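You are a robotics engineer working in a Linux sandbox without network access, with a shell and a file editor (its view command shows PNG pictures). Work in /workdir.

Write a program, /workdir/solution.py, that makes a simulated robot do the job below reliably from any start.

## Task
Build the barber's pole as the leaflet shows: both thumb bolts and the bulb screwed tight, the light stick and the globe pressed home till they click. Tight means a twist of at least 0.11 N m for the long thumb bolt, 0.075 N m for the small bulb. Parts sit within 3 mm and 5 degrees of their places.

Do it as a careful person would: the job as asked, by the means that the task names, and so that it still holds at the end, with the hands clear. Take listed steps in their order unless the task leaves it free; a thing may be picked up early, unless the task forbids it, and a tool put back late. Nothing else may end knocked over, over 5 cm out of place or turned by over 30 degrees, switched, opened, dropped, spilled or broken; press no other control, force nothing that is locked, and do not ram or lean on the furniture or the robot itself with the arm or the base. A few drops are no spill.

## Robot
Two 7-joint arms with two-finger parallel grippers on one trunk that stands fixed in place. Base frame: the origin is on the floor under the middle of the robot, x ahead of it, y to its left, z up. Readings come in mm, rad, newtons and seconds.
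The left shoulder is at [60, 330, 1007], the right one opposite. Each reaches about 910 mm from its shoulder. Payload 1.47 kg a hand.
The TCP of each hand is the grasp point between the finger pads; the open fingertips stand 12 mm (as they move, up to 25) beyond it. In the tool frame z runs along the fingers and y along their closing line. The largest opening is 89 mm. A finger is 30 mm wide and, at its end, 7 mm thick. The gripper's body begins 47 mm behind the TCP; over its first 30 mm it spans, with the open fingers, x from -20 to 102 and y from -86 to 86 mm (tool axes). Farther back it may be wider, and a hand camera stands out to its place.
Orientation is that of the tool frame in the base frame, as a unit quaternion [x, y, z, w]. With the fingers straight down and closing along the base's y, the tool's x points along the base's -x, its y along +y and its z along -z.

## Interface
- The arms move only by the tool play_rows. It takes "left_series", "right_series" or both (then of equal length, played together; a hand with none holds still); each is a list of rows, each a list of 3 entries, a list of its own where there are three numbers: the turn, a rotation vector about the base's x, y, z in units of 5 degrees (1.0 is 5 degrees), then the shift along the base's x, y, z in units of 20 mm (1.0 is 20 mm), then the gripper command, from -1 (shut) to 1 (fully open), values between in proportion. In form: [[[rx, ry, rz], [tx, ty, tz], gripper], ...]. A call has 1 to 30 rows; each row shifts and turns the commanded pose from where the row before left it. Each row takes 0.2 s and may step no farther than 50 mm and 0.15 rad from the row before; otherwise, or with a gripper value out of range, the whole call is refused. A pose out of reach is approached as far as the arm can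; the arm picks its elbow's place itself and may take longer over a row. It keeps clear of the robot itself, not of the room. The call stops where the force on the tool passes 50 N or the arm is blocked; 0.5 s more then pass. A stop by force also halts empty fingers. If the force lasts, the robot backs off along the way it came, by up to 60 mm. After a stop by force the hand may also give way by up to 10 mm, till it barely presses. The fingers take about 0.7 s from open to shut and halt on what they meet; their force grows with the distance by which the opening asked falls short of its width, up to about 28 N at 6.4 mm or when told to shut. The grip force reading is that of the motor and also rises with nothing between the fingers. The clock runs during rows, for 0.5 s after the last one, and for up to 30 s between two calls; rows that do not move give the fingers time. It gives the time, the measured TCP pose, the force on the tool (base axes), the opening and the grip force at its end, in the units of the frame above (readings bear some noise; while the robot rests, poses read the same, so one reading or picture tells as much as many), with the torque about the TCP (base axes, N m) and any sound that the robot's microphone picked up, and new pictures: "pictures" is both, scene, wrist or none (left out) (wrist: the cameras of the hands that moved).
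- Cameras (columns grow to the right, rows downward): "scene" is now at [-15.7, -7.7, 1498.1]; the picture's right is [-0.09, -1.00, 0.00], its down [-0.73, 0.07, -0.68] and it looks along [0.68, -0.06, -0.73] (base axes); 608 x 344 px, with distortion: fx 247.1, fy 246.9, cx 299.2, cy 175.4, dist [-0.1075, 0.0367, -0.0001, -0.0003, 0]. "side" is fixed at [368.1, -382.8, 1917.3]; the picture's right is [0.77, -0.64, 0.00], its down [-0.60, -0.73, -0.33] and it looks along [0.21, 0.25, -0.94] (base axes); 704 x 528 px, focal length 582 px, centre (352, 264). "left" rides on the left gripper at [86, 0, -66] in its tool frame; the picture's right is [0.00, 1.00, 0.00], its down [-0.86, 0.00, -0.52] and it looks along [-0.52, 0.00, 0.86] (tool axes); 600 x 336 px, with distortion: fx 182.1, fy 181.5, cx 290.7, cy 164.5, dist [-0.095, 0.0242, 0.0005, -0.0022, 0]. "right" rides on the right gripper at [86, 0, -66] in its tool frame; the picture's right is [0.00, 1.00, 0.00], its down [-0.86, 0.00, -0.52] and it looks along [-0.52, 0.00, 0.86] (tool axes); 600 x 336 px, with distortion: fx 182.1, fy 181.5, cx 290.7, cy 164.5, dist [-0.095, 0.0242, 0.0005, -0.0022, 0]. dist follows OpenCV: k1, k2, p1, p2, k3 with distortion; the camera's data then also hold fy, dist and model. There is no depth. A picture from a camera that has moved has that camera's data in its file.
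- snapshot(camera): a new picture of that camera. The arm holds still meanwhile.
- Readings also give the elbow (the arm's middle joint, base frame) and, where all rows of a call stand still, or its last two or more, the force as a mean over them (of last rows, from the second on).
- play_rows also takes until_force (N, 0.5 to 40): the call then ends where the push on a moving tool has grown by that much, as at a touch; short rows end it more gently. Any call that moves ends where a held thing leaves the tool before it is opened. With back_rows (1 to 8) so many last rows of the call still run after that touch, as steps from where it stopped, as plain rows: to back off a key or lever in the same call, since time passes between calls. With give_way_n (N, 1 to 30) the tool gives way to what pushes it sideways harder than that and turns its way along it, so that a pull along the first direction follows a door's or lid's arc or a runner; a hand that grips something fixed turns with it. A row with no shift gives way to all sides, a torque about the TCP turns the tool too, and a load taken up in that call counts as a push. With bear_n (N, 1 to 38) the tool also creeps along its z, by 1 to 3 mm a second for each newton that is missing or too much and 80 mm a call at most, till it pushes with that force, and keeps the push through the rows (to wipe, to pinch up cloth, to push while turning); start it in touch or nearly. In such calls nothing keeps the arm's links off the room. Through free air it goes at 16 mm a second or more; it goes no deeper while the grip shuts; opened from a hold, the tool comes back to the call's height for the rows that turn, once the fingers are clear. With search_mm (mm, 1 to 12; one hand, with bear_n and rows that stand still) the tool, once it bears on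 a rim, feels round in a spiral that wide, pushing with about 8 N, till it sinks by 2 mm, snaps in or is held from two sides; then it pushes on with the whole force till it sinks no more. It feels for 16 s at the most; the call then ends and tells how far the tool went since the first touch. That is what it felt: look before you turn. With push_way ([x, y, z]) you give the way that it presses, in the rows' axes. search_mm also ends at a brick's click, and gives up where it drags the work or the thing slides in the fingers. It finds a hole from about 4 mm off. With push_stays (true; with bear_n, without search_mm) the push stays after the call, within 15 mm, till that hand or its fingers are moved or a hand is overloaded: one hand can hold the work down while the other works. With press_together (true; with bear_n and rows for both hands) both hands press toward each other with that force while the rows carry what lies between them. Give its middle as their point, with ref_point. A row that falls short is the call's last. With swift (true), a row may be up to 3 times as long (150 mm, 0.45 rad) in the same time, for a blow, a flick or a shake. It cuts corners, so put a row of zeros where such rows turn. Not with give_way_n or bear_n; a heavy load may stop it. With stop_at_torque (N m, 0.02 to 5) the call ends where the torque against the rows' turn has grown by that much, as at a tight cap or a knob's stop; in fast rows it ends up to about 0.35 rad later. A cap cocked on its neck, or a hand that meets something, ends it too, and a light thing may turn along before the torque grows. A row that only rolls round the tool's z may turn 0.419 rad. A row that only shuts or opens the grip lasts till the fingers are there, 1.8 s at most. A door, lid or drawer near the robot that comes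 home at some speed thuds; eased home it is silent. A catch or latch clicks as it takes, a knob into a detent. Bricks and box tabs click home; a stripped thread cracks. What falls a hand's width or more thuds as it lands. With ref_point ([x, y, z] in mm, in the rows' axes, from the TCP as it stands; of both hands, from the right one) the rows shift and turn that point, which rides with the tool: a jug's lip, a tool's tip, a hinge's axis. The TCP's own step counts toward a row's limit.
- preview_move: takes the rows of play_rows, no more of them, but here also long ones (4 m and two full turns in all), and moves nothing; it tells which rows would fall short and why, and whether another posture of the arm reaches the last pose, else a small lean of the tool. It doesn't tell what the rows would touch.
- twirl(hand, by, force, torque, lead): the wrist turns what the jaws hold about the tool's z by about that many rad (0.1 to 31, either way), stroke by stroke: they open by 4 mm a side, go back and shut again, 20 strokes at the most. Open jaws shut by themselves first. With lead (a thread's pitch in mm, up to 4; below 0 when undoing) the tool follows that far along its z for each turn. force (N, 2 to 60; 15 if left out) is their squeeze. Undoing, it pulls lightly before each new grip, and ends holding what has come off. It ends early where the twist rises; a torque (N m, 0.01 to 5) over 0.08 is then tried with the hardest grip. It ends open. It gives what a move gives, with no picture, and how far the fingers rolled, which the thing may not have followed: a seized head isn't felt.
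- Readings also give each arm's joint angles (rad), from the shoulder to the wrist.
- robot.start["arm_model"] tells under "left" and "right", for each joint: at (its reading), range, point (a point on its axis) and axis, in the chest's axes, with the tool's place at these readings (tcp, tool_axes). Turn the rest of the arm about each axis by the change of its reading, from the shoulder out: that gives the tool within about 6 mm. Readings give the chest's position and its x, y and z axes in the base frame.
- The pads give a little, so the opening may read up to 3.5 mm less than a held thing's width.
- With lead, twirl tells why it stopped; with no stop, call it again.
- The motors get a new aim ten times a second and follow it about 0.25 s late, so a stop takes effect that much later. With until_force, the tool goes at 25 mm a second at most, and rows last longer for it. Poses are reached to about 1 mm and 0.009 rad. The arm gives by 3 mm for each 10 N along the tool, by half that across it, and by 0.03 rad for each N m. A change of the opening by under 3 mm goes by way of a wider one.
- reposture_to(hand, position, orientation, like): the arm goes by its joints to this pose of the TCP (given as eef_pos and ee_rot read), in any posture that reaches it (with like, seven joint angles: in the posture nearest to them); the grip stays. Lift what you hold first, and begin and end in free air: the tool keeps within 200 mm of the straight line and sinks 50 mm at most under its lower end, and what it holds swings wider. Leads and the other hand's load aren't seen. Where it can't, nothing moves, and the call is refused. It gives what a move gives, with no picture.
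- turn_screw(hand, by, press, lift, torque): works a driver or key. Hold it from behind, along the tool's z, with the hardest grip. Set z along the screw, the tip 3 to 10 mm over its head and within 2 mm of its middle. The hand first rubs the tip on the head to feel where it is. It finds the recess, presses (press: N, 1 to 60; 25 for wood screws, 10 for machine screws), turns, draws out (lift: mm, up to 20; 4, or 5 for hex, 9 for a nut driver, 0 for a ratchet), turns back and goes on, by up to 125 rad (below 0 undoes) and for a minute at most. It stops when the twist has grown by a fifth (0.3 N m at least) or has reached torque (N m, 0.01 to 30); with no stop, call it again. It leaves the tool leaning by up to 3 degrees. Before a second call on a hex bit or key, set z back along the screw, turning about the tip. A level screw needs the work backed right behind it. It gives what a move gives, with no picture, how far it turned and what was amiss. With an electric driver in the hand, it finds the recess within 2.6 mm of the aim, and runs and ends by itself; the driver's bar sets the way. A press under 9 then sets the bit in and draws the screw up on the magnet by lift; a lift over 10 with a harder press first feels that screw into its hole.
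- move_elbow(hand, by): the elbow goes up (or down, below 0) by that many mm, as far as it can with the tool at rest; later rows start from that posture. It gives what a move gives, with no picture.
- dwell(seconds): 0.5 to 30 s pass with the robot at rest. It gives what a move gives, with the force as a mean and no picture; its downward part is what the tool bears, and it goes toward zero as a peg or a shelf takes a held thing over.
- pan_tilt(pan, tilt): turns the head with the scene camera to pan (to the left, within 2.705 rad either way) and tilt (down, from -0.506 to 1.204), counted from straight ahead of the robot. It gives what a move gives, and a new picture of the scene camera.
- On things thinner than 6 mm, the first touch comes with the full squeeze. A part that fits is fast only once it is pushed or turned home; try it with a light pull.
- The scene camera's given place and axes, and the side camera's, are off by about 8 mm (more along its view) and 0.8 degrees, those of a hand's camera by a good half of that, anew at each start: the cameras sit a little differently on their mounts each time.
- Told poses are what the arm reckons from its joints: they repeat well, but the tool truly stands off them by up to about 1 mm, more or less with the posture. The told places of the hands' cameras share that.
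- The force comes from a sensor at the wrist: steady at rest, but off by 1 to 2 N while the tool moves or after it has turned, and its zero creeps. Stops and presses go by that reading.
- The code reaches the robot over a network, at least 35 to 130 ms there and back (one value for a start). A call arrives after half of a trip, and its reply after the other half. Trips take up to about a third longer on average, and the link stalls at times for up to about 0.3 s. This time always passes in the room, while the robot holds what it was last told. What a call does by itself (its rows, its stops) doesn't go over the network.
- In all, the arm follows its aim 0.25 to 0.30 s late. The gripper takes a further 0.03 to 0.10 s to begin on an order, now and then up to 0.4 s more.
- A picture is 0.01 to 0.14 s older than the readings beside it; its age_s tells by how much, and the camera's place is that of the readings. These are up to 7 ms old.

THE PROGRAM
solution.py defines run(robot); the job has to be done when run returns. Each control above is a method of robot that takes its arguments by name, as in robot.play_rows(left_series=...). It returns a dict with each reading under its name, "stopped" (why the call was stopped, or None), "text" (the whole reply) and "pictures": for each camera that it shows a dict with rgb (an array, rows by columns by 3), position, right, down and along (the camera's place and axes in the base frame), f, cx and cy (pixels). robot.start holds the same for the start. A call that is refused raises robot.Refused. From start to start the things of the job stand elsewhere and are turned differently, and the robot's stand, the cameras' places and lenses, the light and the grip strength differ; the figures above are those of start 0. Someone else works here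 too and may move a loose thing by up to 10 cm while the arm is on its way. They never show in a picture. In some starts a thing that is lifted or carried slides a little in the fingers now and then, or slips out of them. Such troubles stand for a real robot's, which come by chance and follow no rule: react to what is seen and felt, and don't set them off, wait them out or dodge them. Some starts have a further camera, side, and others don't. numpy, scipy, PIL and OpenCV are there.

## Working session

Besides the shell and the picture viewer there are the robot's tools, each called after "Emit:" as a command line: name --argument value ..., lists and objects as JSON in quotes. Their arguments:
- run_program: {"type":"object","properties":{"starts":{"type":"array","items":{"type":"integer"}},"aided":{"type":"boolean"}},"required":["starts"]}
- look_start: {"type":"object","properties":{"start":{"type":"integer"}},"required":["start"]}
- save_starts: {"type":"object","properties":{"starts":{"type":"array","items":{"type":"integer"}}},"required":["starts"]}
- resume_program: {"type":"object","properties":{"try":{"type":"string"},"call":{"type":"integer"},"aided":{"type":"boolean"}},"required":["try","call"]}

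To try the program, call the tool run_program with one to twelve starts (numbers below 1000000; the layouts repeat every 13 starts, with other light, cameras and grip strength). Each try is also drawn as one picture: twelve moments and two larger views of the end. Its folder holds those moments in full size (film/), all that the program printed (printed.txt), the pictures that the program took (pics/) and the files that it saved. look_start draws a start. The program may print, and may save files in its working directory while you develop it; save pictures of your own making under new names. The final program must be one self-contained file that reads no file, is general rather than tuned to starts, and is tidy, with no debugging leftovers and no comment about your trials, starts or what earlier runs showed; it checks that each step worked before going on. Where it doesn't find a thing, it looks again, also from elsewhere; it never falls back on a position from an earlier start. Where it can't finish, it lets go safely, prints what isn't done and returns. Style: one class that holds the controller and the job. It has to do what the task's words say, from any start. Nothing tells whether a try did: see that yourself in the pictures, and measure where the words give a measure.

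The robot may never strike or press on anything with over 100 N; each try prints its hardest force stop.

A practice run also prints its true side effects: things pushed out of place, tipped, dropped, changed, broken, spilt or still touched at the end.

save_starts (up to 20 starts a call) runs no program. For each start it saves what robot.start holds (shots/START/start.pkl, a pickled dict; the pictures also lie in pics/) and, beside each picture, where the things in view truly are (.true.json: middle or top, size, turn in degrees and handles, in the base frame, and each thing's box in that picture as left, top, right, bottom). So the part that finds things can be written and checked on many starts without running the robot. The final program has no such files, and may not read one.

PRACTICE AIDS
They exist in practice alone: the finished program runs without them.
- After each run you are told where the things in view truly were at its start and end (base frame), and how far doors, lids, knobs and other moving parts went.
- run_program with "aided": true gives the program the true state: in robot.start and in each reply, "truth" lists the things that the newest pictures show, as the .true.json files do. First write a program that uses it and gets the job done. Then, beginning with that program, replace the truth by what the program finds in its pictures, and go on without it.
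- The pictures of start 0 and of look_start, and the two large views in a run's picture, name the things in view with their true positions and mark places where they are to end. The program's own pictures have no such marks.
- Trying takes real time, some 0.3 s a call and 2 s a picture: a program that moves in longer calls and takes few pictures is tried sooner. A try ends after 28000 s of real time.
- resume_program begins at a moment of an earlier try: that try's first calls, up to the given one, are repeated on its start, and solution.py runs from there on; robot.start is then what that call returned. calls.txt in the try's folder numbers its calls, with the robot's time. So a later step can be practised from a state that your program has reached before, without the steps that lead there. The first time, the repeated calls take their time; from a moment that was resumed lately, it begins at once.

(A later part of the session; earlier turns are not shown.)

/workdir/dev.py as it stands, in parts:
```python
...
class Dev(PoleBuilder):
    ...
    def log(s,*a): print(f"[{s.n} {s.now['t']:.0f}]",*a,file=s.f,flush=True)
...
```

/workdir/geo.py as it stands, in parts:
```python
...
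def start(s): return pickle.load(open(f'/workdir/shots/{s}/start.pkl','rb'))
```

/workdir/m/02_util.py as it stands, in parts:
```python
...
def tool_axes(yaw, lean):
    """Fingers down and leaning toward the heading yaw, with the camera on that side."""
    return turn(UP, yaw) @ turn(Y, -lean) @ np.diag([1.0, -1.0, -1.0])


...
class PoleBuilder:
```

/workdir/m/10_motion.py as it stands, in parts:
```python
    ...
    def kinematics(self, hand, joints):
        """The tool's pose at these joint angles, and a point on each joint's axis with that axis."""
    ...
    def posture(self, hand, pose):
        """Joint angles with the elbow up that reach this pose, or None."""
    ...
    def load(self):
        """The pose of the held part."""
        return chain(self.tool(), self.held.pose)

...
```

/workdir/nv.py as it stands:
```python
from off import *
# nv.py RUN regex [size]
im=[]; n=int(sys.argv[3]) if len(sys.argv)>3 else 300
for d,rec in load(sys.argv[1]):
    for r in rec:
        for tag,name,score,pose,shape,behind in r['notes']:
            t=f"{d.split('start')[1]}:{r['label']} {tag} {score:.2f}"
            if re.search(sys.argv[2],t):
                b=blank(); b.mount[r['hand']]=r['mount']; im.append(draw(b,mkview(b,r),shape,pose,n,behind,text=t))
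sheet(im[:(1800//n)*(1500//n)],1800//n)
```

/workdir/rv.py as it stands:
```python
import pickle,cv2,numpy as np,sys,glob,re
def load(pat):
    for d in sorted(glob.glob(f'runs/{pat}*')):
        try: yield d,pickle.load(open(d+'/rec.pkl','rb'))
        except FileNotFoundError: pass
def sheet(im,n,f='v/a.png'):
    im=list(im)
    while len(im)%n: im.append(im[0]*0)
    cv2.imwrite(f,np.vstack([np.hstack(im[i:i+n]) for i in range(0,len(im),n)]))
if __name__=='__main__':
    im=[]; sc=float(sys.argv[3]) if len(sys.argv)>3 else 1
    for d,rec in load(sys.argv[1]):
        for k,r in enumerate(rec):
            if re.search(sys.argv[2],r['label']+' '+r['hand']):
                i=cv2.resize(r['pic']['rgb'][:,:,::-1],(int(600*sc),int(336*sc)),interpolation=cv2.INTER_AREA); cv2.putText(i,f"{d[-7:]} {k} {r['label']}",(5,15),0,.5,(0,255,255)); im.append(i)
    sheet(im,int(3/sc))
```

Emit:
run_program --starts '[26,27,28,29,30,32,33,34]' --aided true

```text
start 26: the program ran to its end; ended at 462 s after 359 calls; force stops 0; side effects: bp lamp is still touched; picture: runs/021_start26/film.png
truly, at the start (base frame, mm): drive ring middle [808.0, 61.0, 750.0], turned -63.0 degrees; striped drum middle [782.0, 293.0, 799.0], turned 36.0 degrees; top bush middle [585.0, 223.0, 748.0], turned 89.0 degrees; clear tube middle [571.0, 105.0, 815.0], turned 90.0 degrees; brass collar middle [579.0, 309.0, 749.0], turned 114.0 degrees; hollow pillar middle [714.0, -345.0, 820.0], turned -77.0 degrees; hollow pillar middle [726.0, -395.0, 820.0], turned -77.0 degrees; pole crown middle [573.0, -36.0, 759.0], turned -82.0 degrees; name plate middle [631.0, -278.0, 766.0], turned -77.0 degrees; light stick middle [664.0, -410.0, 813.0], turned -77.0 degrees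; long thumb bolt middle [691.0, -243.0, 835.0], turned -77.0 degrees; long thumb bolt middle [703.0, -294.0, 835.0], turned -77.0 degrees; small bulb middle [588.0, -164.0, 761.0], turned -116.0 degrees; white globe middle [743.0, -527.0, 772.0], turned 67.0 degrees; pole base middle [700.0, -90.0, 769.0], turned -90.0 degrees; pop screen middle [660.0, 446.0, 824.0], turned -90.0 degrees
truly, at the end (base frame, mm): drive ring middle [700.0, -91.0, 793.0], turned -90.0 degrees; striped drum middle [782.0, 293.0, 799.0], turned 36.0 degrees; top bush middle [585.0, 223.0, 748.0], turned 89.0 degrees; clear tube middle [571.0, 105.0, 815.0], turned 90.0 degrees; brass collar middle [579.0, 309.0, 749.0], turned 114.0 degrees; hollow pillar middle [714.0, -345.0, 820.0], turned -77.0 degrees; hollow pillar middle [726.0, -395.0, 820.0], turned -77.0 degrees; pole crown middle [573.0, -36.0, 759.0], turned -82.0 degrees; name plate middle [631.0, -278.0, 766.0], turned -77.0 degrees; light stick middle [649.0, -109.0, 887.0], turned -57.0 degrees; long thumb bolt middle [691.0, -243.0, 835.0], turned -77.0 degrees; long thumb bolt middle [703.0, -294.0, 835.0], turned -77.0 degrees; small bulb middle [588.0, -164.0, 761.0], turned -116.0 degrees; white globe middle [743.0, -527.0, 772.0], turned 67.0 degrees; pole base middle [700.0, -91.0, 769.0], turned -90.0 degrees; pole parts stand middle [676.0, -327.0, 774.0], turned -77.0 degrees
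FAILED stick RuntimeError('the stick does not go into its place')

start 27: the program ran to its end; ended at 962 s after 718 calls; force stops 1, the hardest at 67 N; side effects: none; picture: runs/021_start27/film.png
truly, at the start (base frame, mm): drive ring middle [660.0, 352.0, 750.0], turned 75.0 degrees; striped drum middle [915.0, 311.0, 799.0], turned -173.0 degrees; top bush middle [579.0, 66.0, 748.0], turned 120.0 degrees; clear tube middle [740.0, 280.0, 815.0], turned 66.0 degrees; brass collar middle [557.0, 202.0, 749.0], turned 122.0 degrees; hollow pillar middle [721.0, -392.0, 820.0], turned -106.0 degrees; hollow pillar middle [706.0, -442.0, 820.0], turned -106.0 degrees; pole crown middle [693.0, 168.0, 759.0], turned 161.0 degrees; name plate middle [681.0, -293.0, 766.0], turned -106.0 degrees; light stick middle [645.0, -424.0, 813.0], turned -106.0 degrees; long thumb bolt middle [750.0, -293.0, 835.0], turned -106.0 degrees; long thumb bolt middle [735.0, -342.0, 835.0], turned -106.0 degrees; small bulb middle [620.0, -183.0, 761.0], turned -99.0 degrees; white globe middle [750.0, -179.0, 772.0], turned -9.0 degrees; pole base middle [700.0, -40.0, 769.0], turned -90.0 degrees
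truly, at the end (base frame, mm): drive ring middle [700.0, -41.0, 793.0], turned 59.0 degrees; striped drum middle [700.0, -41.0, 847.0], turned 157.0 degrees; top bush middle [700.0, -41.0, 908.0], turned 121.0 degrees; clear tube middle [700.0, -40.0, 851.0], turned 36.0 degrees; brass collar middle [700.0, -41.0, 785.0], turned 102.0 degrees; hollow pillar middle [700.0, -85.0, 855.0], turned -108.0 degrees; hollow pillar middle [700.0, 5.0, 855.0], turned -99.0 degrees; pole crown middle [701.0, -40.0, 939.0], turned 89.0 degrees; name plate middle [681.0, -293.0, 766.0], turned -106.0 degrees; light stick middle [700.0, -40.0, 847.0], turned -80.0 degrees; long thumb bolt middle [700.0, -85.0, 869.0], turned -52.0 degrees; long thumb bolt middle [602.0, 13.0, 767.0], turned 174.0 degrees; small bulb middle [620.0, -183.0, 761.0], turned -99.0 degrees; white globe middle [750.0, -179.0, 772.0], turned -9.0 degrees; pole base middle [700.0, -40.0, 769.0], turned -90.0 degrees; pole leaflet middle [967.0, 47.0, 873.0], turned -75.0 degrees
FAILED screw bolt 1 RuntimeError('the bolt 1 does not come tight')

start 28: the program ran to its end; ended at 959 s after 627 calls; force stops 0; side effects: none; picture: runs/021_start28/film.png
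truly, at the start (base frame, mm): drive ring middle [608.0, 335.0, 750.0], turned 22.0 degrees; striped drum middle [700.0, 300.0, 799.0], turned -157.0 degrees; top bush middle [547.0, 141.0, 748.0], turned 40.0 degrees; clear tube middle [698.0, 407.0, 815.0], turned 150.0 degrees; brass collar middle [542.0, 233.0, 749.0], turned -74.0 degrees; hollow pillar middle [714.0, -310.0, 820.0], turned -96.0 degrees; hollow pillar middle [709.0, -362.0, 820.0], turned -96.0 degrees; pole crown middle [706.0, 158.0, 759.0], turned -157.0 degrees; name plate middle [657.0, -220.0, 766.0], turned -96.0 degrees; light stick middle [646.0, -356.0, 813.0], turned -96.0 degrees; long thumb bolt middle [724.0, -207.0, 835.0], turned -96.0 degrees; long thumb bolt middle [719.0, -259.0, 835.0], turned -96.0 degrees; small bulb middle [847.0, -191.0, 761.0], turned -31.0 degrees; white globe middle [561.0, -149.0, 772.0], turned 134.0 degrees; pomade tin lid middle [132.0, -500.0, 1127.0], turned 180.0 degrees; pomade tin middle [132.0, -500.0, 1119.0], turned 180.0 degrees
truly, at the end (base frame, mm): drive ring middle [700.0, 10.0, 793.0], turned 0.0 degrees; striped drum middle [700.0, 10.0, 847.0], turned 171.0 degrees; top bush middle [700.0, 10.0, 908.0], turned 29.0 degrees; clear tube middle [700.0, 9.0, 851.0], turned 109.0 degrees; brass collar middle [700.0, 10.0, 785.0], turned -95.0 degrees; hollow pillar middle [699.0, -35.0, 855.0], turned -111.0 degrees; hollow pillar middle [700.0, 55.0, 855.0], turned -83.0 degrees; pole crown middle [699.0, 9.0, 939.0], turned -91.0 degrees; name plate middle [651.0, 12.0, 802.0], turned -91.0 degrees; light stick middle [699.0, 9.0, 847.0], turned -62.0 degrees; long thumb bolt middle [699.0, -36.0, 865.0], turned -92.0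 degrees; long thumb bolt middle [700.0, 54.0, 865.0], turned -87.0 degrees; small bulb middle [699.0, 9.0, 966.0], turned -11.0 degrees; white globe middle [699.0, 9.0, 976.0], turned 153.0 degrees; pop screen middle [660.0, 546.0, 824.0], turned -90.0 degrees; pole parts stand middle [684.0, -281.0, 774.0], turned -96.0 degrees
the crown is not where it was
done {}

start 29: the program ran to its end; ended at 790 s after 596 calls; force stops 0; side effects: bp bolt1 is still touched; picture: runs/021_start29/film.png
truly, at the start (base frame, mm): drive ring middle [573.0, 279.0, 750.0], turned -13.0 degrees; striped drum middle [569.0, -5.0, 799.0], turned 164.0 degrees; top bush middle [749.0, 462.0, 748.0], turned -93.0 degrees; clear tube middle [592.0, 167.0, 815.0], turned 81.0 degrees; brass collar middle [675.0, 323.0, 749.0], turned -176.0 degrees; hollow pillar middle [734.0, -291.0, 820.0], turned -90.0 degrees; hollow pillar middle [734.0, -343.0, 820.0], turned -90.0 degrees; pole crown middle [712.0, 172.0, 759.0], turned -25.0 degrees; name plate middle [668.0, -207.0, 766.0], turned -90.0 degrees; light stick middle [670.0, -343.0, 813.0], turned -90.0 degrees; long thumb bolt middle [734.0, -187.0, 835.0], turned -90.0 degrees; long thumb bolt middle [734.0, -239.0, 835.0], turned -90.0 degrees; small bulb middle [867.0, -238.0, 761.0], turned -153.0 degrees; white globe middle [567.0, -163.0, 772.0], turned 97.0 degrees; pop screen middle [660.0, 546.0, 824.0], turned -90.0 degrees; microphone capsule middle [608.0, 606.0, 766.0], turned -90.0 degrees
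truly, at the end (base frame, mm): drive ring middle [700.0, 10.0, 793.0], turned -22.0 degrees; striped drum middle [700.0, 10.0, 847.0], turned 164.0 degrees; top bush middle [700.0, 10.0, 908.0], turned -163.0 degrees; clear tube middle [701.0, 10.0, 851.0], turned 69.0 degrees; brass collar middle [701.0, 10.0, 785.0], turned 155.0 degrees; hollow pillar middle [700.0, -36.0, 855.0], turned -110.0 degrees; hollow pillar middle [700.0, 55.0, 855.0], turned -80.0 degrees; pole crown middle [701.0, 9.0, 939.0], turned -91.0 degrees; name plate middle [668.0, -207.0, 766.0], turned -90.0 degrees; light stick middle [700.0, 10.0, 847.0], turned -61.0 degrees; long thumb bolt middle [734.0, -187.0, 835.0], turned -90.0 degrees; long thumb bolt middle [656.0, 18.0, 1045.0], turned -64.0 degrees; small bulb middle [867.0, -238.0, 761.0], turned -153.0 degrees; white globe middle [567.0, -163.0, 772.0], turned 97.0 degrees; pole base middle [700.0, 10.0, 769.0], turned -90.0 degrees; pop screen middle [660.0, 546.0, 824.0], turned -90.0 degrees
FAILED bolt 1 RuntimeError('the bolt 1 does not go into its place')

start 30: the program ran to its end; ended at 195 s after 128 calls; force stops 0; side effects: pressed on shelf lower with the arm or base; picture: runs/021_start30/film.png
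truly, at the start (base frame, mm): drive ring middle [781.0, -158.0, 750.0], turned -112.0 degrees; striped drum middle [822.0, -266.0, 799.0], turned 97.0 degrees; top bush middle [732.0, -223.0, 748.0], turned 77.0 degrees; clear tube middle [636.0, -227.0, 815.0], turned -133.0 degrees; brass collar middle [728.0, -48.0, 749.0], turned -68.0 degrees; hollow pillar middle [285.0, -576.0, 820.0], turned -131.0 degrees; hollow pillar middle [251.0, -615.0, 820.0], turned -131.0 degrees; pole crown middle [727.0, -370.0, 759.0], turned -12.0 degrees; name plate middle [289.0, -469.0, 766.0], turned -131.0 degrees; light stick middle [202.0, -573.0, 813.0], turned -131.0 degrees; long thumb bolt middle [352.0, -497.0, 835.0], turned -131.0 degrees; long thumb bolt middle [318.0, -536.0, 835.0], turned -131.0 degrees; small bulb middle [402.0, -719.0, 761.0], turned -117.0 degrees; white globe middle [499.0, -309.0, 772.0], turned -90.0 degrees; pole parts stand middle [277.0, -534.0, 774.0], turned -131.0 degrees; pomade tin middle [-225.0, -412.0, 1119.0], turned 135.0 degrees
truly, at the end (base frame, mm): drive ring middle [538.0, -453.0, 793.0], turned -123.0 degrees; striped drum middle [822.0, -266.0, 799.0], turned 97.0 degrees; top bush middle [732.0, -223.0, 748.0], turned 77.0 degrees; clear tube middle [636.0, -227.0, 815.0], turned -133.0 degrees; brass collar middle [728.0, -48.0, 749.0], turned -68.0 degrees; hollow pillar middle [285.0, -576.0, 820.0], turned -131.0 degrees; hollow pillar middle [251.0, -615.0, 820.0], turned -131.0 degrees; pole crown middle [727.0, -370.0, 759.0], turned -12.0 degrees; name plate middle [289.0, -469.0, 766.0], turned -131.0 degrees; light stick middle [202.0, -573.0, 813.0], turned -131.0 degrees; long thumb bolt middle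 [352.0, -497.0, 835.0], turned -131.0 degrees; long thumb bolt middle [318.0, -536.0, 835.0], turned -131.0 degrees; small bulb middle [402.0, -719.0, 761.0], turned -117.0 degrees; white globe middle [499.0, -309.0, 772.0], turned -90.0 degrees; pop screen middle [888.0, -45.0, 824.0], turned -135.0 degrees; square post middle [950.0, -25.0, 819.0], turned -135.0 degrees
the stick is not between the fingers
FAILED stick RuntimeError('the stick is not to be seen')

start 32: the program ran to its end; ended at 565 s after 399 calls; force stops 0; side effects: none; picture: runs/021_start32/film.png
truly, at the start (base frame, mm): drive ring middle [774.0, 307.0, 750.0], turned 105.0 degrees; striped drum middle [701.0, 81.0, 799.0], turned 168.0 degrees; top bush middle [575.0, 63.0, 748.0], turned 32.0 degrees; clear tube middle [561.0, 272.0, 815.0], turned 28.0 degrees; brass collar middle [700.0, 178.0, 749.0], turned 108.0 degrees; hollow pillar middle [648.0, -397.0, 820.0], turned -90.0 degrees; hollow pillar middle [648.0, -449.0, 820.0], turned -90.0 degrees; pole crown middle [548.0, -129.0, 759.0], turned 169.0 degrees; name plate middle [582.0, -313.0, 766.0], turned -90.0 degrees; light stick middle [584.0, -449.0, 813.0], turned -90.0 degrees; long thumb bolt middle [648.0, -293.0, 835.0], turned -90.0 degrees; long thumb bolt middle [648.0, -345.0, 835.0], turned -90.0 degrees; small bulb middle [843.0, -140.0, 761.0], turned 27.0 degrees; white globe middle [791.0, -341.0, 772.0], turned 35.0 degrees; pole parts stand middle [615.0, -371.0, 774.0], turned -90.0 degrees
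truly, at the end (base frame, mm): drive ring middle [700.0, -90.0, 793.0], turned 55.0 degrees; striped drum middle [700.0, -90.0, 847.0], turned 158.0 degrees; top bush middle [700.0, -90.0, 908.0], turned 11.0 degrees; clear tube middle [700.0, -90.0, 851.0], turned 8.0 degrees; brass collar middle [700.0, -90.0, 785.0], turned 89.0 degrees; hollow pillar middle [647.0, -397.0, 820.0], turned -85.0 degrees; hollow pillar middle [700.0, -45.0, 855.0], turned -80.0 degrees; pole crown middle [548.0, -129.0, 759.0], turned 169.0 degrees; name plate middle [582.0, -312.0, 766.0], turned -90.0 degrees; light stick middle [700.0, -90.0, 847.0], turned -60.0 degrees; long thumb bolt middle [648.0, -293.0, 835.0], turned -90.0 degrees; long thumb bolt middle [648.0, -345.0, 835.0], turned -90.0 degrees; small bulb middle [843.0, -140.0, 761.0], turned 27.0 degrees; white globe middle [791.0, -341.0, 772.0], turned 35.0 degrees; pop screen middle [660.0, 446.0, 824.0], turned -90.0 degrees; square post middle [690.0, 504.0, 819.0], turned -90.0 degrees
the pillar 2 slipped from the fingers
FAILED pillar 2 RuntimeError('the pillar 2 is not to be seen')

start 33: the program ran to its end; ended at 422 s after 323 calls; force stops 0; side effects: bp lamp is still touched; picture: runs/021_start33/film.png
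truly, at the start (base frame, mm): drive ring middle [712.0, 343.0, 750.0], turned -139.0 degrees; striped drum middle [550.0, 287.0, 799.0], turned 178.0 degrees; top bush middle [850.0, 250.0, 748.0], turned 152.0 degrees; clear tube middle [590.0, 110.0, 815.0], turned 81.0 degrees; brass collar middle [643.0, 264.0, 749.0], turned 6.0 degrees; hollow pillar middle [713.0, -331.0, 820.0], turned -87.0 degrees; hollow pillar middle [715.0, -383.0, 820.0], turned -87.0 degrees; pole crown middle [750.0, 111.0, 759.0], turned 21.0 degrees; name plate middle [643.0, -250.0, 766.0], turned -87.0 degrees; light stick middle [651.0, -386.0, 813.0], turned -87.0 degrees; long thumb bolt middle [708.0, -227.0, 835.0], turned -87.0 degrees; long thumb bolt middle [710.0, -279.0, 835.0], turned -87.0 degrees; small bulb middle [556.0, -191.0, 761.0], turned 93.0 degrees; white globe middle [873.0, -317.0, 772.0], turned 46.0 degrees; green battery middle [608.0, 618.0, 774.0], turned -90.0 degrees; microphone capsule middle [608.0, 556.0, 766.0], turned -90.0 degrees
truly, at the end (base frame, mm): drive ring middle [700.0, -41.0, 793.0], turned -151.0 degrees; striped drum middle [550.0, 287.0, 799.0], turned 178.0 degrees; top bush middle [850.0, 250.0, 748.0], turned 152.0 degrees; clear tube middle [590.0, 110.0, 815.0], turned 81.0 degrees; brass collar middle [643.0, 264.0, 749.0], turned 6.0 degrees; hollow pillar middle [712.0, -330.0, 820.0], turned -88.0 degrees; hollow pillar middle [714.0, -382.0, 820.0], turned -88.0 degrees; pole crown middle [750.0, 111.0, 759.0], turned 21.0 degrees; name plate middle [643.0, -249.0, 766.0], turned -88.0 degrees; light stick middle [646.0, -60.0, 887.0], turned -60.0 degrees; long thumb bolt middle [708.0, -226.0, 835.0],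 turned -88.0 degrees; long thumb bolt middle [710.0, -278.0, 835.0], turned -88.0 degrees; small bulb middle [556.0, -191.0, 761.0], turned 93.0 degrees; white globe middle [873.0, -317.0, 772.0], turned 46.0 degrees; pole base middle [700.0, -40.0, 769.0], turned -90.0 degrees; pole parts stand middle [678.0, -306.0, 774.0], turned -88.0 degrees
FAILED stick RuntimeError('the stick does not go into its place')

start 34: the program ran to its end; ended at 947 s after 638 calls; force stops 0; side effects: none; picture: runs/021_start34/film.png
truly, at the start (base frame, mm): drive ring middle [579.0, -52.0, 750.0], turned 124.0 degrees; striped drum middle [671.0, 75.0, 799.0], turned -165.0 degrees; top bush middle [632.0, 313.0, 748.0], turned 13.0 degrees; clear tube middle [789.0, 328.0, 815.0], turned 11.0 degrees; brass collar middle [621.0, 223.0, 749.0], turned -20.0 degrees; hollow pillar middle [691.0, -316.0, 820.0], turned -90.0 degrees; hollow pillar middle [690.0, -368.0, 820.0], turned -90.0 degrees; pole crown middle [576.0, 84.0, 759.0], turned -85.0 degrees; name plate middle [625.0, -232.0, 766.0], turned -90.0 degrees; light stick middle [626.0, -368.0, 813.0], turned -90.0 degrees; long thumb bolt middle [691.0, -212.0, 835.0], turned -90.0 degrees; long thumb bolt middle [691.0, -264.0, 835.0], turned -90.0 degrees; small bulb middle [807.0, -365.0, 761.0], turned -154.0 degrees; white globe middle [548.0, -191.0, 772.0], turned 63.0 degrees; pole base middle [700.0, -90.0, 769.0], turned -90.0 degrees; pole parts stand middle [658.0, -290.0, 774.0], turned -90.0 degrees
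truly, at the end (base frame, mm): drive ring middle [700.0, -91.0, 793.0], turned 114.0 degrees; striped drum middle [700.0, -90.0, 847.0], turned -176.0 degrees; top bush middle [700.0, -90.0, 908.0], turned -17.0 degrees; clear tube middle [699.0, -90.0, 851.0], turned -20.0 degrees; brass collar middle [699.0, -91.0, 785.0], turned -43.0 degrees; hollow pillar middle [699.0, -135.0, 855.0], turned -111.0 degrees; hollow pillar middle [701.0, -45.0, 855.0], turned -92.0 degrees; pole crown middle [700.0, -90.0, 939.0], turned -91.0 degrees; name plate middle [565.0, -90.0, 742.0], turned -88.0 degrees; light stick middle [700.0, -90.0, 847.0], turned -71.0 degrees; long thumb bolt middle [699.0, -135.0, 865.0], turned -110.0 degrees; long thumb bolt middle [700.0, -45.0, 865.0], turned -99.0 degrees; small bulb middle [700.0, -90.0, 966.0], turned -135.0 degrees; white globe middle [700.0, -90.0, 976.0], turned 84.0 degrees; pop screen middle [660.0, 446.0, 824.0], turned -90.0 degrees; square post middle [690.0, 504.0, 819.0], turned -90.0 degrees
done {'stick': 17, 'pillar 2': 10}
```

```bash
cd /workdir; python t8.py 021 | cut -c1-120
```

```text
ring 8 shut [-0.4 -0.4  0. ] [0.6 0.8 0. ] aim [-0.5 -0.2 -0.8] [0.7 0.9 0.8] sc 0.44 0.52 skew 2.0
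     30:77 ring err [-1.9 -0.6 -0.8] slid [-0.8  0.   0.3] sc 0.60 tilt 0 [-0.9  0.1]
     34:118 ring err [-1.  -1.7 -0.2] slid [ 0.3 -0.   0.2] sc 0.58 tilt 0 [-0.5  0.3]
stick 11 shut [-1.6 -1.7 -0. ] [1.2 0.9 0. ] aim [-0.3 -3.4 -1.5] [2.2 1.6 0.7] sc 0.43 0.48 skew 2.2
     26:147 stick err [ 2.1 -3.7 -0.2] slid [-0.8  1.  -0.3] sc 0.48 tilt 0 [ 1.4 -2.2]
     26:206 stick err [-0.3 -4.9 -0.9] slid [-0.6 -2.3 -0.2] sc 0.60 tilt 2 [ 0.5 -0.6]
     26:274 stick err [ 0.6 -5.  -1.1] slid [ 0.3 -2.6  0.2] sc 0.61 tilt 3 [ 0.8 -0.1]
     27:147 stick err [ 3.2 -3.  -2.2] slid [-0.4  0.3 -0.3] sc 0.53 tilt 0 [ 2.3 -2.1]
     29:154 stick err [ 0.5 -2.3 -1. ] slid [ 0.3 -1.  -0.1] sc 0.52 tilt 0 [1.2 0.1]
     33:147 stick err [-2.  -4.1 -1.8] slid [-0.9  0.9 -0.5] sc 0.58 tilt 0 [ 0.5 -2.2]
     33:206 stick err [-3.9 -4.6 -2.6] slid [-0.9 -0.5 -0.2] sc 0.60 tilt 2 [-0.4 -1.2]
     33:265 stick err [-4.3 -6.  -2.7] slid [-2.1 -2.1 -0.3] sc 0.62 tilt 4 [ 1.2 -0.8]
     34:146 stick err [ 0.8 -2.5 -1.1] slid [-1.   0.3 -0.4] sc 0.56 tilt 1 [ 2.2 -0.3]
drum 5 shut [-0.1  0.   0. ] [0.4 0.8 0. ] aim [ 0.1 -0.4  0.1] [0.4 0.5 0.1] sc 0.57 0.62 skew 2.2
bush 5 shut [-0.3  0.3  0. ] [0.5 0.8 0. ] aim [-0.1  0.1  0.2] [1.  0.9 0.7] sc 0.61 0.55 skew 1.1
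     32:243 bush err [-1.9  0.7 -0.5] slid [-0.3 -0.3  0. ] sc 0.61 tilt 0 [-0.1  0. ]
tube 5 shut [-0.1 -0.2  0. ] [0.4 0.8 0. ] aim [-0.6 -0.1 -0.2] [0.3 0.7 0.4] sc 0.44 0.48 skew 1.3
collar 5 shut [ 0.  -0.3  0.2] [0.5 0.8 0.4] aim [ 0.3 -0.2 -0. ] [0.5 0.5 0.3] sc 0.72 0.74 skew 1.6
pillar 9 shut [-0.2 -1.4 -0. ] [1.4 0.8 0. ] aim [ 0.8 -1.2  1.5] [1.  0.9 1.3] sc 0.38 0.56 skew 4.1
     27:335 pillar 1 err [2.6 0.1 1.9] slid [-0.   0.7  0. ] sc 0.64 tilt 0 [0.1 0.3]
     28:297 pillar 1 err [ 1.  -1.3  2.9] slid [ 0.1 -0.4 -0.4] sc 0.59 tilt 0 [-0.1  0.2]
     29:324 pillar 1 err [ 1.4 -2.2  4. ] slid [ 0.2  0.1 -1.1] sc 0.56 tilt 0 [-0.2  0. ]
     29:352 pillar 2 err [ 0.3 -2.   0.4] slid [ 0.8  0.4 -0.1] sc 0.60 tilt 0 [-0.1  0.1]
     34:322 pillar 1 err [ 1.  -2.3  1.2] slid [ 0.   0.4 -0.5] sc 0.62 tilt 0 [0. 0.]
     34:350 pillar 2 err [ 0.  -2.   0.5] slid [ 0.  -0.1 -0.6] sc 0.62 tilt 0 [-0.3  0.4]
crown 4 shut [0.5 0.2 0.1] [0.4 0.9 0.2] aim [ 0.3 -0.4  0.4] [0.7 0.3 0.1] sc 0.47 0.39 skew 1.4
bolt 11 shut [-1.5 -1.8  0. ] [0.7 0.9 0.5] aim [-1.3 -1.3  1.4] [1.8 0.5 1.1] sc 0.49 0.52 skew 4.8
     27:478 bolt 1 err [-1.2 -1.5  1.5] slid [-3.6  0.7 -0. ] sc 0.60 tilt 2 [ 0.5 -0.3]
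     27:537 bolt 1 err [-1.9 -1.4  1.5] slid [-3.1  0.5  0.1] sc 0.58 tilt 3 [-0.2 -0.1]
     27:602 bolt 2 err [ 1.9 -0.3  2.1] slid [ 0.4 -0.3  0.8] sc 0.66 tilt 1 [-0.8  0.5]
     28:408 bolt 1 err [-1.9 -2.2  2.9] slid [ 0.1  0.5 -0.3] sc 0.54 tilt 0 [-1.4 -0.3]
     29:420 bolt 1 err [-3.6 -1.9  2.1] slid [-0.4  0.  -0.8] sc 0.52 tilt 0 [-2.6  0.3]
     29:479 bolt 1 err [-3.5 -1.3  2.4] slid [-5.4  1.9  0.2] sc 0.57 tilt 3 [ 1.  -0.7]
     29:538 bolt 1 err [-4.3 -0.9  1.7] slid [-4.8  1.3 -0.8] sc 0.56 tilt 3 [ 0.4 -0. ]
     34:418 bolt 1 err [ 0.2 -1.8 -0.2] slid [ 0.3 -0.3 -0.2] sc 0.67 tilt 1 [0.4 0.8]
bulb 2 shut [-0.1 -1.2  0.8] [0.3 0.3 0. ] aim [-0.9 -1.7  1. ] [0.  0.  0.2] sc 0.51 0.49 skew 2.8
     28:535 bulb err [-0.8 -1.7  0.8] slid [-0.6 -0.3  0. ] sc 0.49 tilt 0 [ 0.1 -0.1]
     34:542 bulb err [-0.9 -1.7  1.2] slid [-0.3 -0.1 -0.4] sc 0.55 tilt 1 [-0.4  0.2]
globe 2 shut [ 0.2 -2.1 -0.5] [0.2 0.4 0. ] aim [-0.4 -1.5  0.1] [0.9 0.2 0.1] sc 0.69 0.76 skew 0.9
     34:591 globe err [-1.3 -1.7  0. ] slid [-1.1  0.2  0.4] sc 0.76 tilt 1 [-0.1  0. ]
plate 2 shut [ 1.8 -0.6 -0. ] [1.6 2.9 0. ] aim [-2.5 -0.7 15.4] [1.3 1.2 6.3] sc 0.61 0.68 skew 1.9
     28:613 plate err [-1.2  0.5  9.1] slid [ 0.6 -0.8 -0.5] sc 0.68 tilt 1 [ 0.5 -0.1]
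     34:624 plate err [-3.7 -2.  21.8] slid [0.2 0.7 0.5] sc 0.77 tilt 1 [-0.5  0.3]
```

View /workdir/v/a.png

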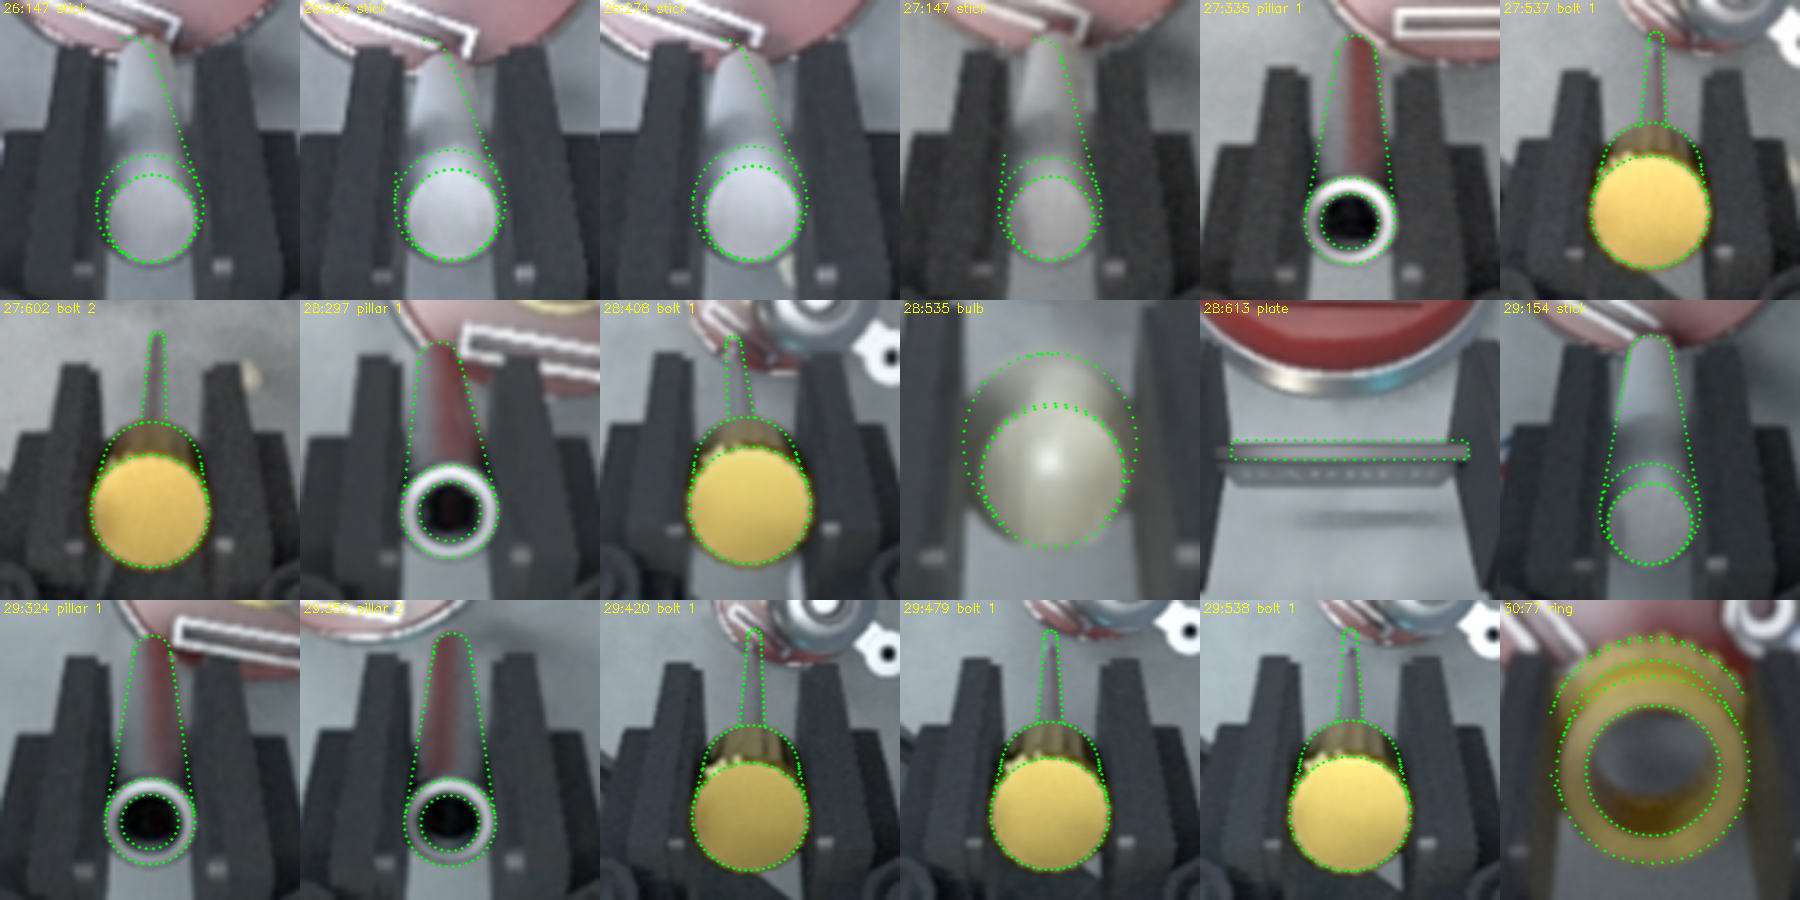

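```bash
cd /workdir && cat > ll.sh <<'EOF'
#!/bin/bash
# ll.sh RUN START from to : compact log lines
awk -v a=$3 -v b=$4 '{n=substr($1,2)+0} n>=a&&n<=b' runs/$1*_start$2/log.txt | sed -E "s/ +/ /g; s/\[ /[/g; s/ \]/]/g; s/ j3 [-0-9.]+//; s/ Tz [-0-9.]+//; s/'until_force': /u/; s/'give_way_n': /g/; s/^\[([0-9]+) [0-9]+\]/\1/; s/ \. ([lr]) play/ \1/; s/\.([] ])/\1/g; s/ y-?[0-9]+ t/ t/; s/STOP the tool touched.*/STOP/" | cut -c1-${5:-150}
EOF
bash ll.sh 021 27 602 622; echo; bash ll.sh 021 30 86 106
```

```text
602 hold bolt 2 0.66 [646.9 -102.8 953.7] tilt [-0.9 0.2] yaw 0.6 T[1.1 0.8 3.3] t1
602 pole base 0.32 [696.6 -40.6 741.1] tilt [0 0] yaw -4.0 T[3.4 0.6 -1.1] t0
602 mouth base 0.00 [696.5 -40.5 741.1] tilt [0 0] yaw -4.0 T[3.5 0.5 -1.1] t0
603 r {u5} [691.1 -87.2 1125.2] F [-0.1 0.1 -0.4] gap 19.2 21.9 foot [-0.3 -45.3 215.1] T[2.8 0.9 1.8] t0 
604 r {u3} [690.8 -86.7 1119.5] F [0.1 0.1 -0.8] gap 19.2 21.8 foot [-0.6 -44.8 209.4] T[2.1 0.4 1.5] t0 
605 r {u3} [691.1 -86.9 1114.3] F [0.1 0 -0.6] gap 19.2 22.3 foot [-0.3 -45 204.2] T[2.8 0.6 1.7] t0 
606 r {u3} [691.3 -86.9 1108.6] F [-0.1 -0.1 -0.6] gap 19.2 21.9 foot [-0.1 -45 198.5] T[2.6 0.6 1.4] t0 
607 r {u3} [691.5 -87.3 999.5] F [0.6 -0.3 -0.3] gap 19.2 22.1 foot [0.1 -45.4 89.4] T[3.4 1 1.5] t1 
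608 r {u3} [691.7 -87.2 970.9] F [0.9 -1.3 -0.6] gap 19.2 21.7 foot [-0.4 -45.1 60.8] T[4.9 0.7 2.1] t1 
609 r [691 -87.1 970.9] F [0.1 -0.2 -0.2] gap 24.0 0.1 
610 r [690.8 -87 1015.2] F [-0.1 0.1 -0.1] gap 24.0 0.0 
611 r [691.4 -87.2 1039.4] F [0 0 -0.1] gap 24.0 0.0 
612  r repo [567.7 -134.3 1038.8] F [0.2 0.1 -0.2] gap 24.0 0.0 
613 r [567.7 -134.2 1038.6] F [0.2 -0.1 0] gap 88.8 0.2 
614 r [568 -134.2 979.3] F [0 -0.1 -0.2] gap 88.8 0.0 
615 pole base 0.39 [696.1 -41.2 741.1] tilt [0 0] yaw -1.0 T[3.9 1.2 -1.1] t0
615 seat bolt 2 dz -3.3 0.55 [696 -84.6 780.7] tilt [0 -0.1] yaw 0.1 T[2 -0.4 2.3] t1
615 SCREW bolt 1
616 r [568.1 -134.2 1038.9] F [0.2 0.2 0.1] gap 88.8 0.0 
617  r repo [509.1 -330.2 1086.3] F [-0.3 -0.3 0.1] gap 88.8 0.0 
618  l repo [687.4 8.8 1039.6] F [0.3 -0.4 -0.3] gap 88.8 0.1 
619 l [687.2 7.9 1038.6] F [0.2 -0.4 -0.5] gap 46.4 0.0 
620 l [687 8.1 1022.9] F [-0.8 -0.7 -1] gap 46.4 0.0 
621 pole base 0.37 [698.9 -41.3 741.1] tilt [0 0] yaw -2.9 T[1.1 1.3 -1.1] t0
621 head base 0.37 [702.3 -42 741.1] tilt [0 0] yaw -2.9 T[-2.3 2 -1.1] t0
622 l [687.5 8.5 1022.8] F [-0.1 -0.2 -0.1] gap 30.5 0.0 

86  r repo [417.7 -421 1002.1] F [0 -0.5 0.4] gap 37.2 0.0 
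87 r [417.9 -421 1002.1] F [0.1 -0.6 0.4] gap 88.7 0.1 
88 r [418.1 -422.2 925.6] F [0.1 -0.4 0.3] gap 88.7 0.0 
89 pole base 0.65 [537 -452.2 739.4] tilt [0 0] yaw -44.9 T[-0 -0.8 0.6] t0
89 seat ring dz 1.7 0.76 [537.4 -451.9 784.1] tilt [-0 -0.1] yaw -44.6 T[0.6 -1.1 -1.1] t0
89 PLAN stick right lean 35 take -62 put 30 0.9s clutter 73
90 r [417.7 -422 1002.4] F [-0.4 -0.6 0.2] gap 88.7 0.0 
91  r repo [200.2 -566.3 1002.3] F [0.5 -1.8 1.5] gap 88.7 0.1 
92 r [200.2 -566.3 1002.2] F [0.1 -1.7 1.3] gap 60.1 0.1 
93 r [194 -566.4 933.1] F [-0.2 -2.2 1.6] gap 60.1 0.2 STOP stopped in row 3 (right hand): the arm was blocked (forearm on something outside); the com
94 sight stick 0.78 [203.3 -572.5 749] tilt [-0 0.2] yaw -42.0 T[-1.3 -0.5 -0] t0
95 r [193.9 -566 932.5] F [0.2 -2 1.3] gap 30.1 0.0 
96 r [191.1 -566.5 931.5] F [0.2 -2 1.2] gap 30.1 0.1 STOP stopped in row 2 (right hand): the arm was blocked (forearm on something outside); the comm
97 r {u4} [187.6 -568.1 929.7] F [0.1 0.1 0.3] gap 30.1 0.0 STOP stopped in row 2 (right hand):
98 r [186.6 -567.4 928] F [-0.2 -0.2 -0.1] gap 30.1 0.0 STOP stopped in row 2 (right hand): the arm was blocked (forearm on something outside); the co
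99 REFUSED reposture_to it found no way there; nothing moved
99  r repo [186.6 -567.4 928] F [-0.2 -0.2 -0.1] gap 30.1 0.0 STOP stopped in row 2 (right hand): the arm was blocked (forearm on something outside); 
100 r [179.6 -567.2 924.7] F [-0.2 0 0.1] gap 30.1 0.1 STOP stopped in row 1 (right hand): the arm was blocked (forearm on something outside); the com
101 r [178.3 -566.7 922.5] F [0.6 0.1 -0.3] gap 88.7 0.1 STOP stopped in row 1 (right hand): the arm was blocked (forearm on something outside); the c
103 r [175.3 -565.2 918.7] F [0.4 -0.2 -0.2] gap 88.7 0.0 STOP stopped in row 2 (right hand): the arm was blocked (forearm on something outside); the 
104  r repo [108.9 -514 1009.7] F [0.8 0.8 -0.5] gap 88.7 0.1 
106  r repo [197.5 -462 1009.6] F [0.2 1.5 -1.6] gap 88.7 0.0 
```

```bash
cd /workdir && ls runs/021_start30/film; python - <<'EOF'
import json,glob
for s in (4,17,30,2,28,0):
    T={}
    for f in glob.glob(f'shots/{s}/pics/*.true.json'):
        for t in json.load(open(f))['things']: T[t['name']]=t
    print(s,[(n,t['centre'],t['size']) for n,t in T.items() if t['centre'][2]>900])
EOF
grep -E '^\[(91|93) ' runs/021_start30/log.txt | cut -c1-260; python - <<'EOF'
import cv2,glob
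f=sorted(glob.glob('/workdir/runs/021_start30/film/*'))
i=cv2.imread('/workdir/runs/021_start30/film.png'); print(i.shape)
EOF
```

```text
00_0s.png
01_17s.png
02_28s.png
03_41s.png
04_54s.png
05_94s.png
06_112s.png
07_127s.png
08_142s.png
09_159s.png
10_177s.png
11_195s.png
4 []
17 []
30 [('pomade tin', [-225.0, -412.0, 1119.0], [61.0, 61.0, 20.0])]
2 []
28 [('pomade tin lid', [132.0, -500.0, 1127.0], [61.0, 61.0, 10.0]), ('pomade tin', [132.0, -500.0, 1119.0], [61.0, 61.0, 20.0])]
0 []
[91 163]    . r repo  [ 200.2 -566.3 1002.3] F [ 0.5 -1.8  1.5] Tz 0.04 gap 88.7 0.1 j3 -0.009  
[93 165]    . r play  [ 194.  -566.4  933.1] F [-0.2 -2.2  1.6] Tz 0.08 gap 60.1 0.2 j3 -0.632  STOP stopped in row 3 (right hand): the arm was blocked (forearm on something outside); the commanded pose is now the measured one
(1000, 1280, 3)
```

View /workdir/runs/021_start30/film.png

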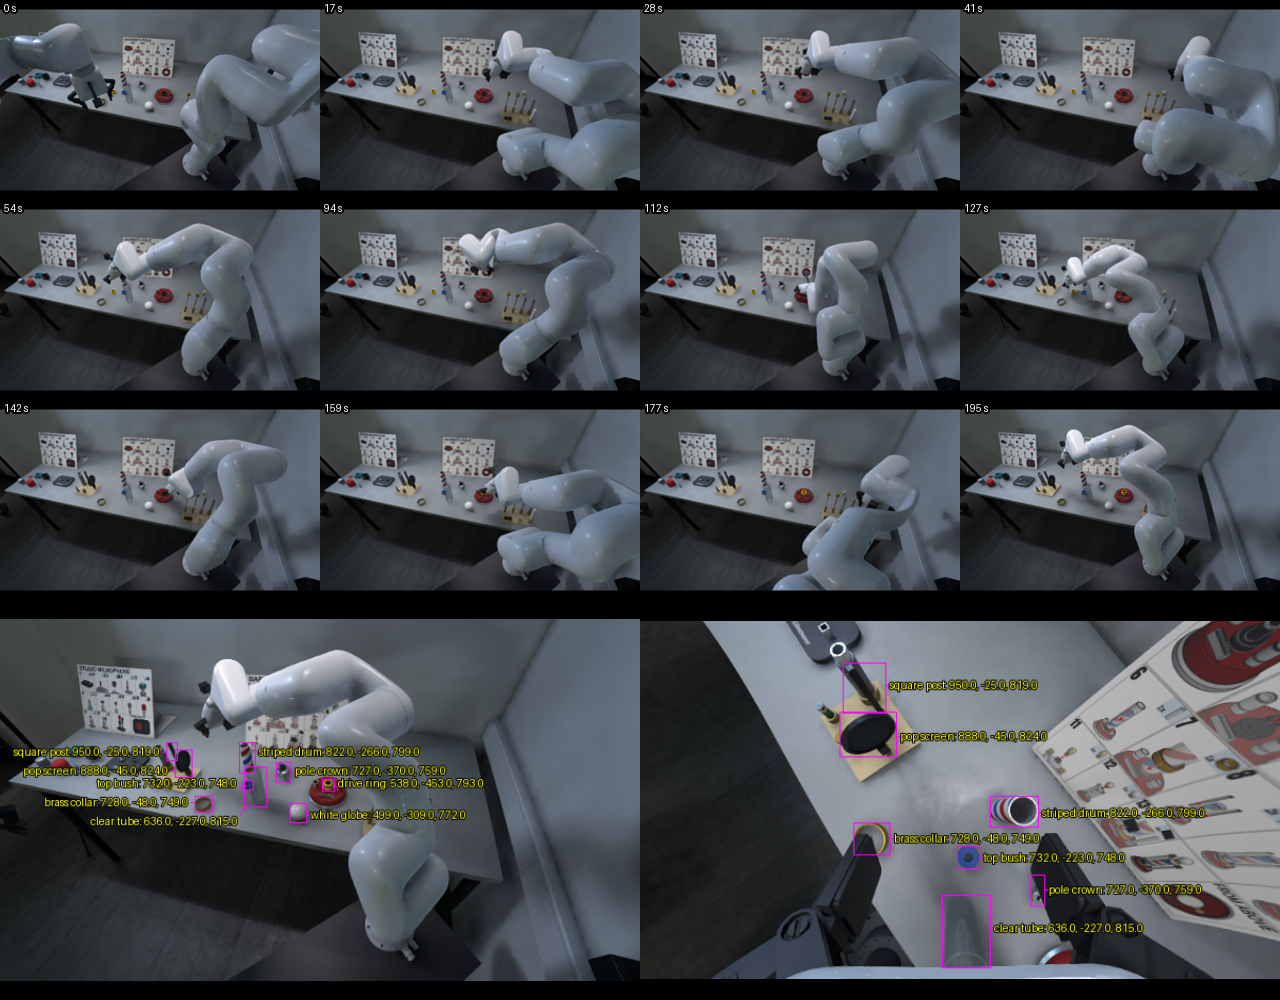

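```bash
cd /workdir && cat t5.py; python - <<'EOF'
from off import *
st=pickle.load(open('shots/4/start.pkl','rb'))
b=PoleBuilder(SimpleNamespace(start=st)); a=b.arms['right']; print(a.low,a.high,a.shoulder)
for lean in (0,10,20,35):
    for z in (1002,870):
        p=(np.array([202,-573,z]),tool_axes(-62,lean)); j=b.posture('right',p)
        print(lean,z,j, None if j is None else b.kinematics('right',j)[1][3,0].round())
EOF
for s in 26 27 28 29 30 32 33 34; do grep -oE 'j3 [-0-9.]+' runs/021_start$s/log.txt | awk '{v=$2<0?-$2:$2; if(v>m)m=v} END{printf m" "}'; done; python nv.py 021 '(27|29|28):.*(bolt 1|bolt 2) (pole)' 360
```

```text
from off import *
S=pickle.load(open('shots/5/start.pkl','rb'))
for s,b0,rec,T in data():
    if len(sys.argv)>1 and s not in sys.argv[1:]: continue
    b=PoleBuilder(SimpleNamespace(start=S)); b.mount=b0.mount
    b.things['base']=tpose([t for t in T if t['name']=='pole base'][0]); b.things['rack']=rackpose(T)
    for n in TINTS:
        if n in NAMES: b.things[n]=tpose([t for t in T if t['name']==NAMES[n]][0])
    for name, spot in RACKED.items(): b.things[name]=chain(b.things['rack'],(np.array(spot),np.eye(3)))
    b.clutter=[(*b.by_base(-40+x,570+y,0)[:2],910,20) for x in(-50,-25,0,25,50) for y in(-50,0,50)]
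    o=s; t0=time.time()
    for n in STEPS:
        try:
            r=b.plan(n); ob=b.obstacles(n); g=chain(b.things[n],r.take); p=chain(b.seat(n,STEPS[n].seat[2]+STEPS[n].fall),r.put)
            o+=f" |{n[:3]} {r.hand[0]}{np.degrees(np.arcsin(r.put[1][2,0])):.0f} {wrap(heading(g[1][:,2])-b.bearing(r.hand,g[0])):.0f},{wrap(heading(p[1][:,2])-b.bearing(r.hand,p[0])):.0f} c{min(99,b.clearance(g,STEPS[n].opening,ob)):.0f},{b.clearance(p,STEPS[n].width+5,ob):.0f}"
        except RuntimeError as e: o+=f' |{n} NONE'
        b.things.pop(n); b.fitted[n]=STEPS[n].seat
    print(o,'%.0fs'%(time.time()-t0))
[-2.99 -1.96 -0.6   0.72 -2.99 -1.6  -2.99] [2.99 2.   0.6  3.1  2.99 3.05 2.99] [  60. -330. 1007.]
0 1002 [-1.04 -0.69 -0.    2.53  0.    1.3   0.04] [ -13. -204. 1267.]
0 870 [-1.04 -0.53 -0.    2.83  0.    0.84  0.04] [   9. -242. 1287.]
10 1002 [-1.04 -0.86  0.    2.67 -0.01  1.16  0.05] [ -36. -169. 1238.]
10 870 [-1.04 -0.69  0.    2.98 -0.01  0.68  0.05] [ -14. -205. 1267.]
20 1002 [-1.03 -1.04  0.    2.81 -0.02  1.02  0.06] [ -56. -137. 1201.]
20 870 [-0.77 -0.87 -0.43  3.1  -0.59  0.59  0.42] [ -95. -211. 1231.]
35 1002 [-1.02 -1.33  0.    3.03 -0.05  0.83  0.08] [ -83.  -98. 1128.]
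35 870 [-1.38 -0.57  0.03  2.91 -2.45 -0.27  2.26] [  40. -217. 1281.]
0.412 0.721 0.485 0.569 0.661 0.489 0.908 0.419 
```

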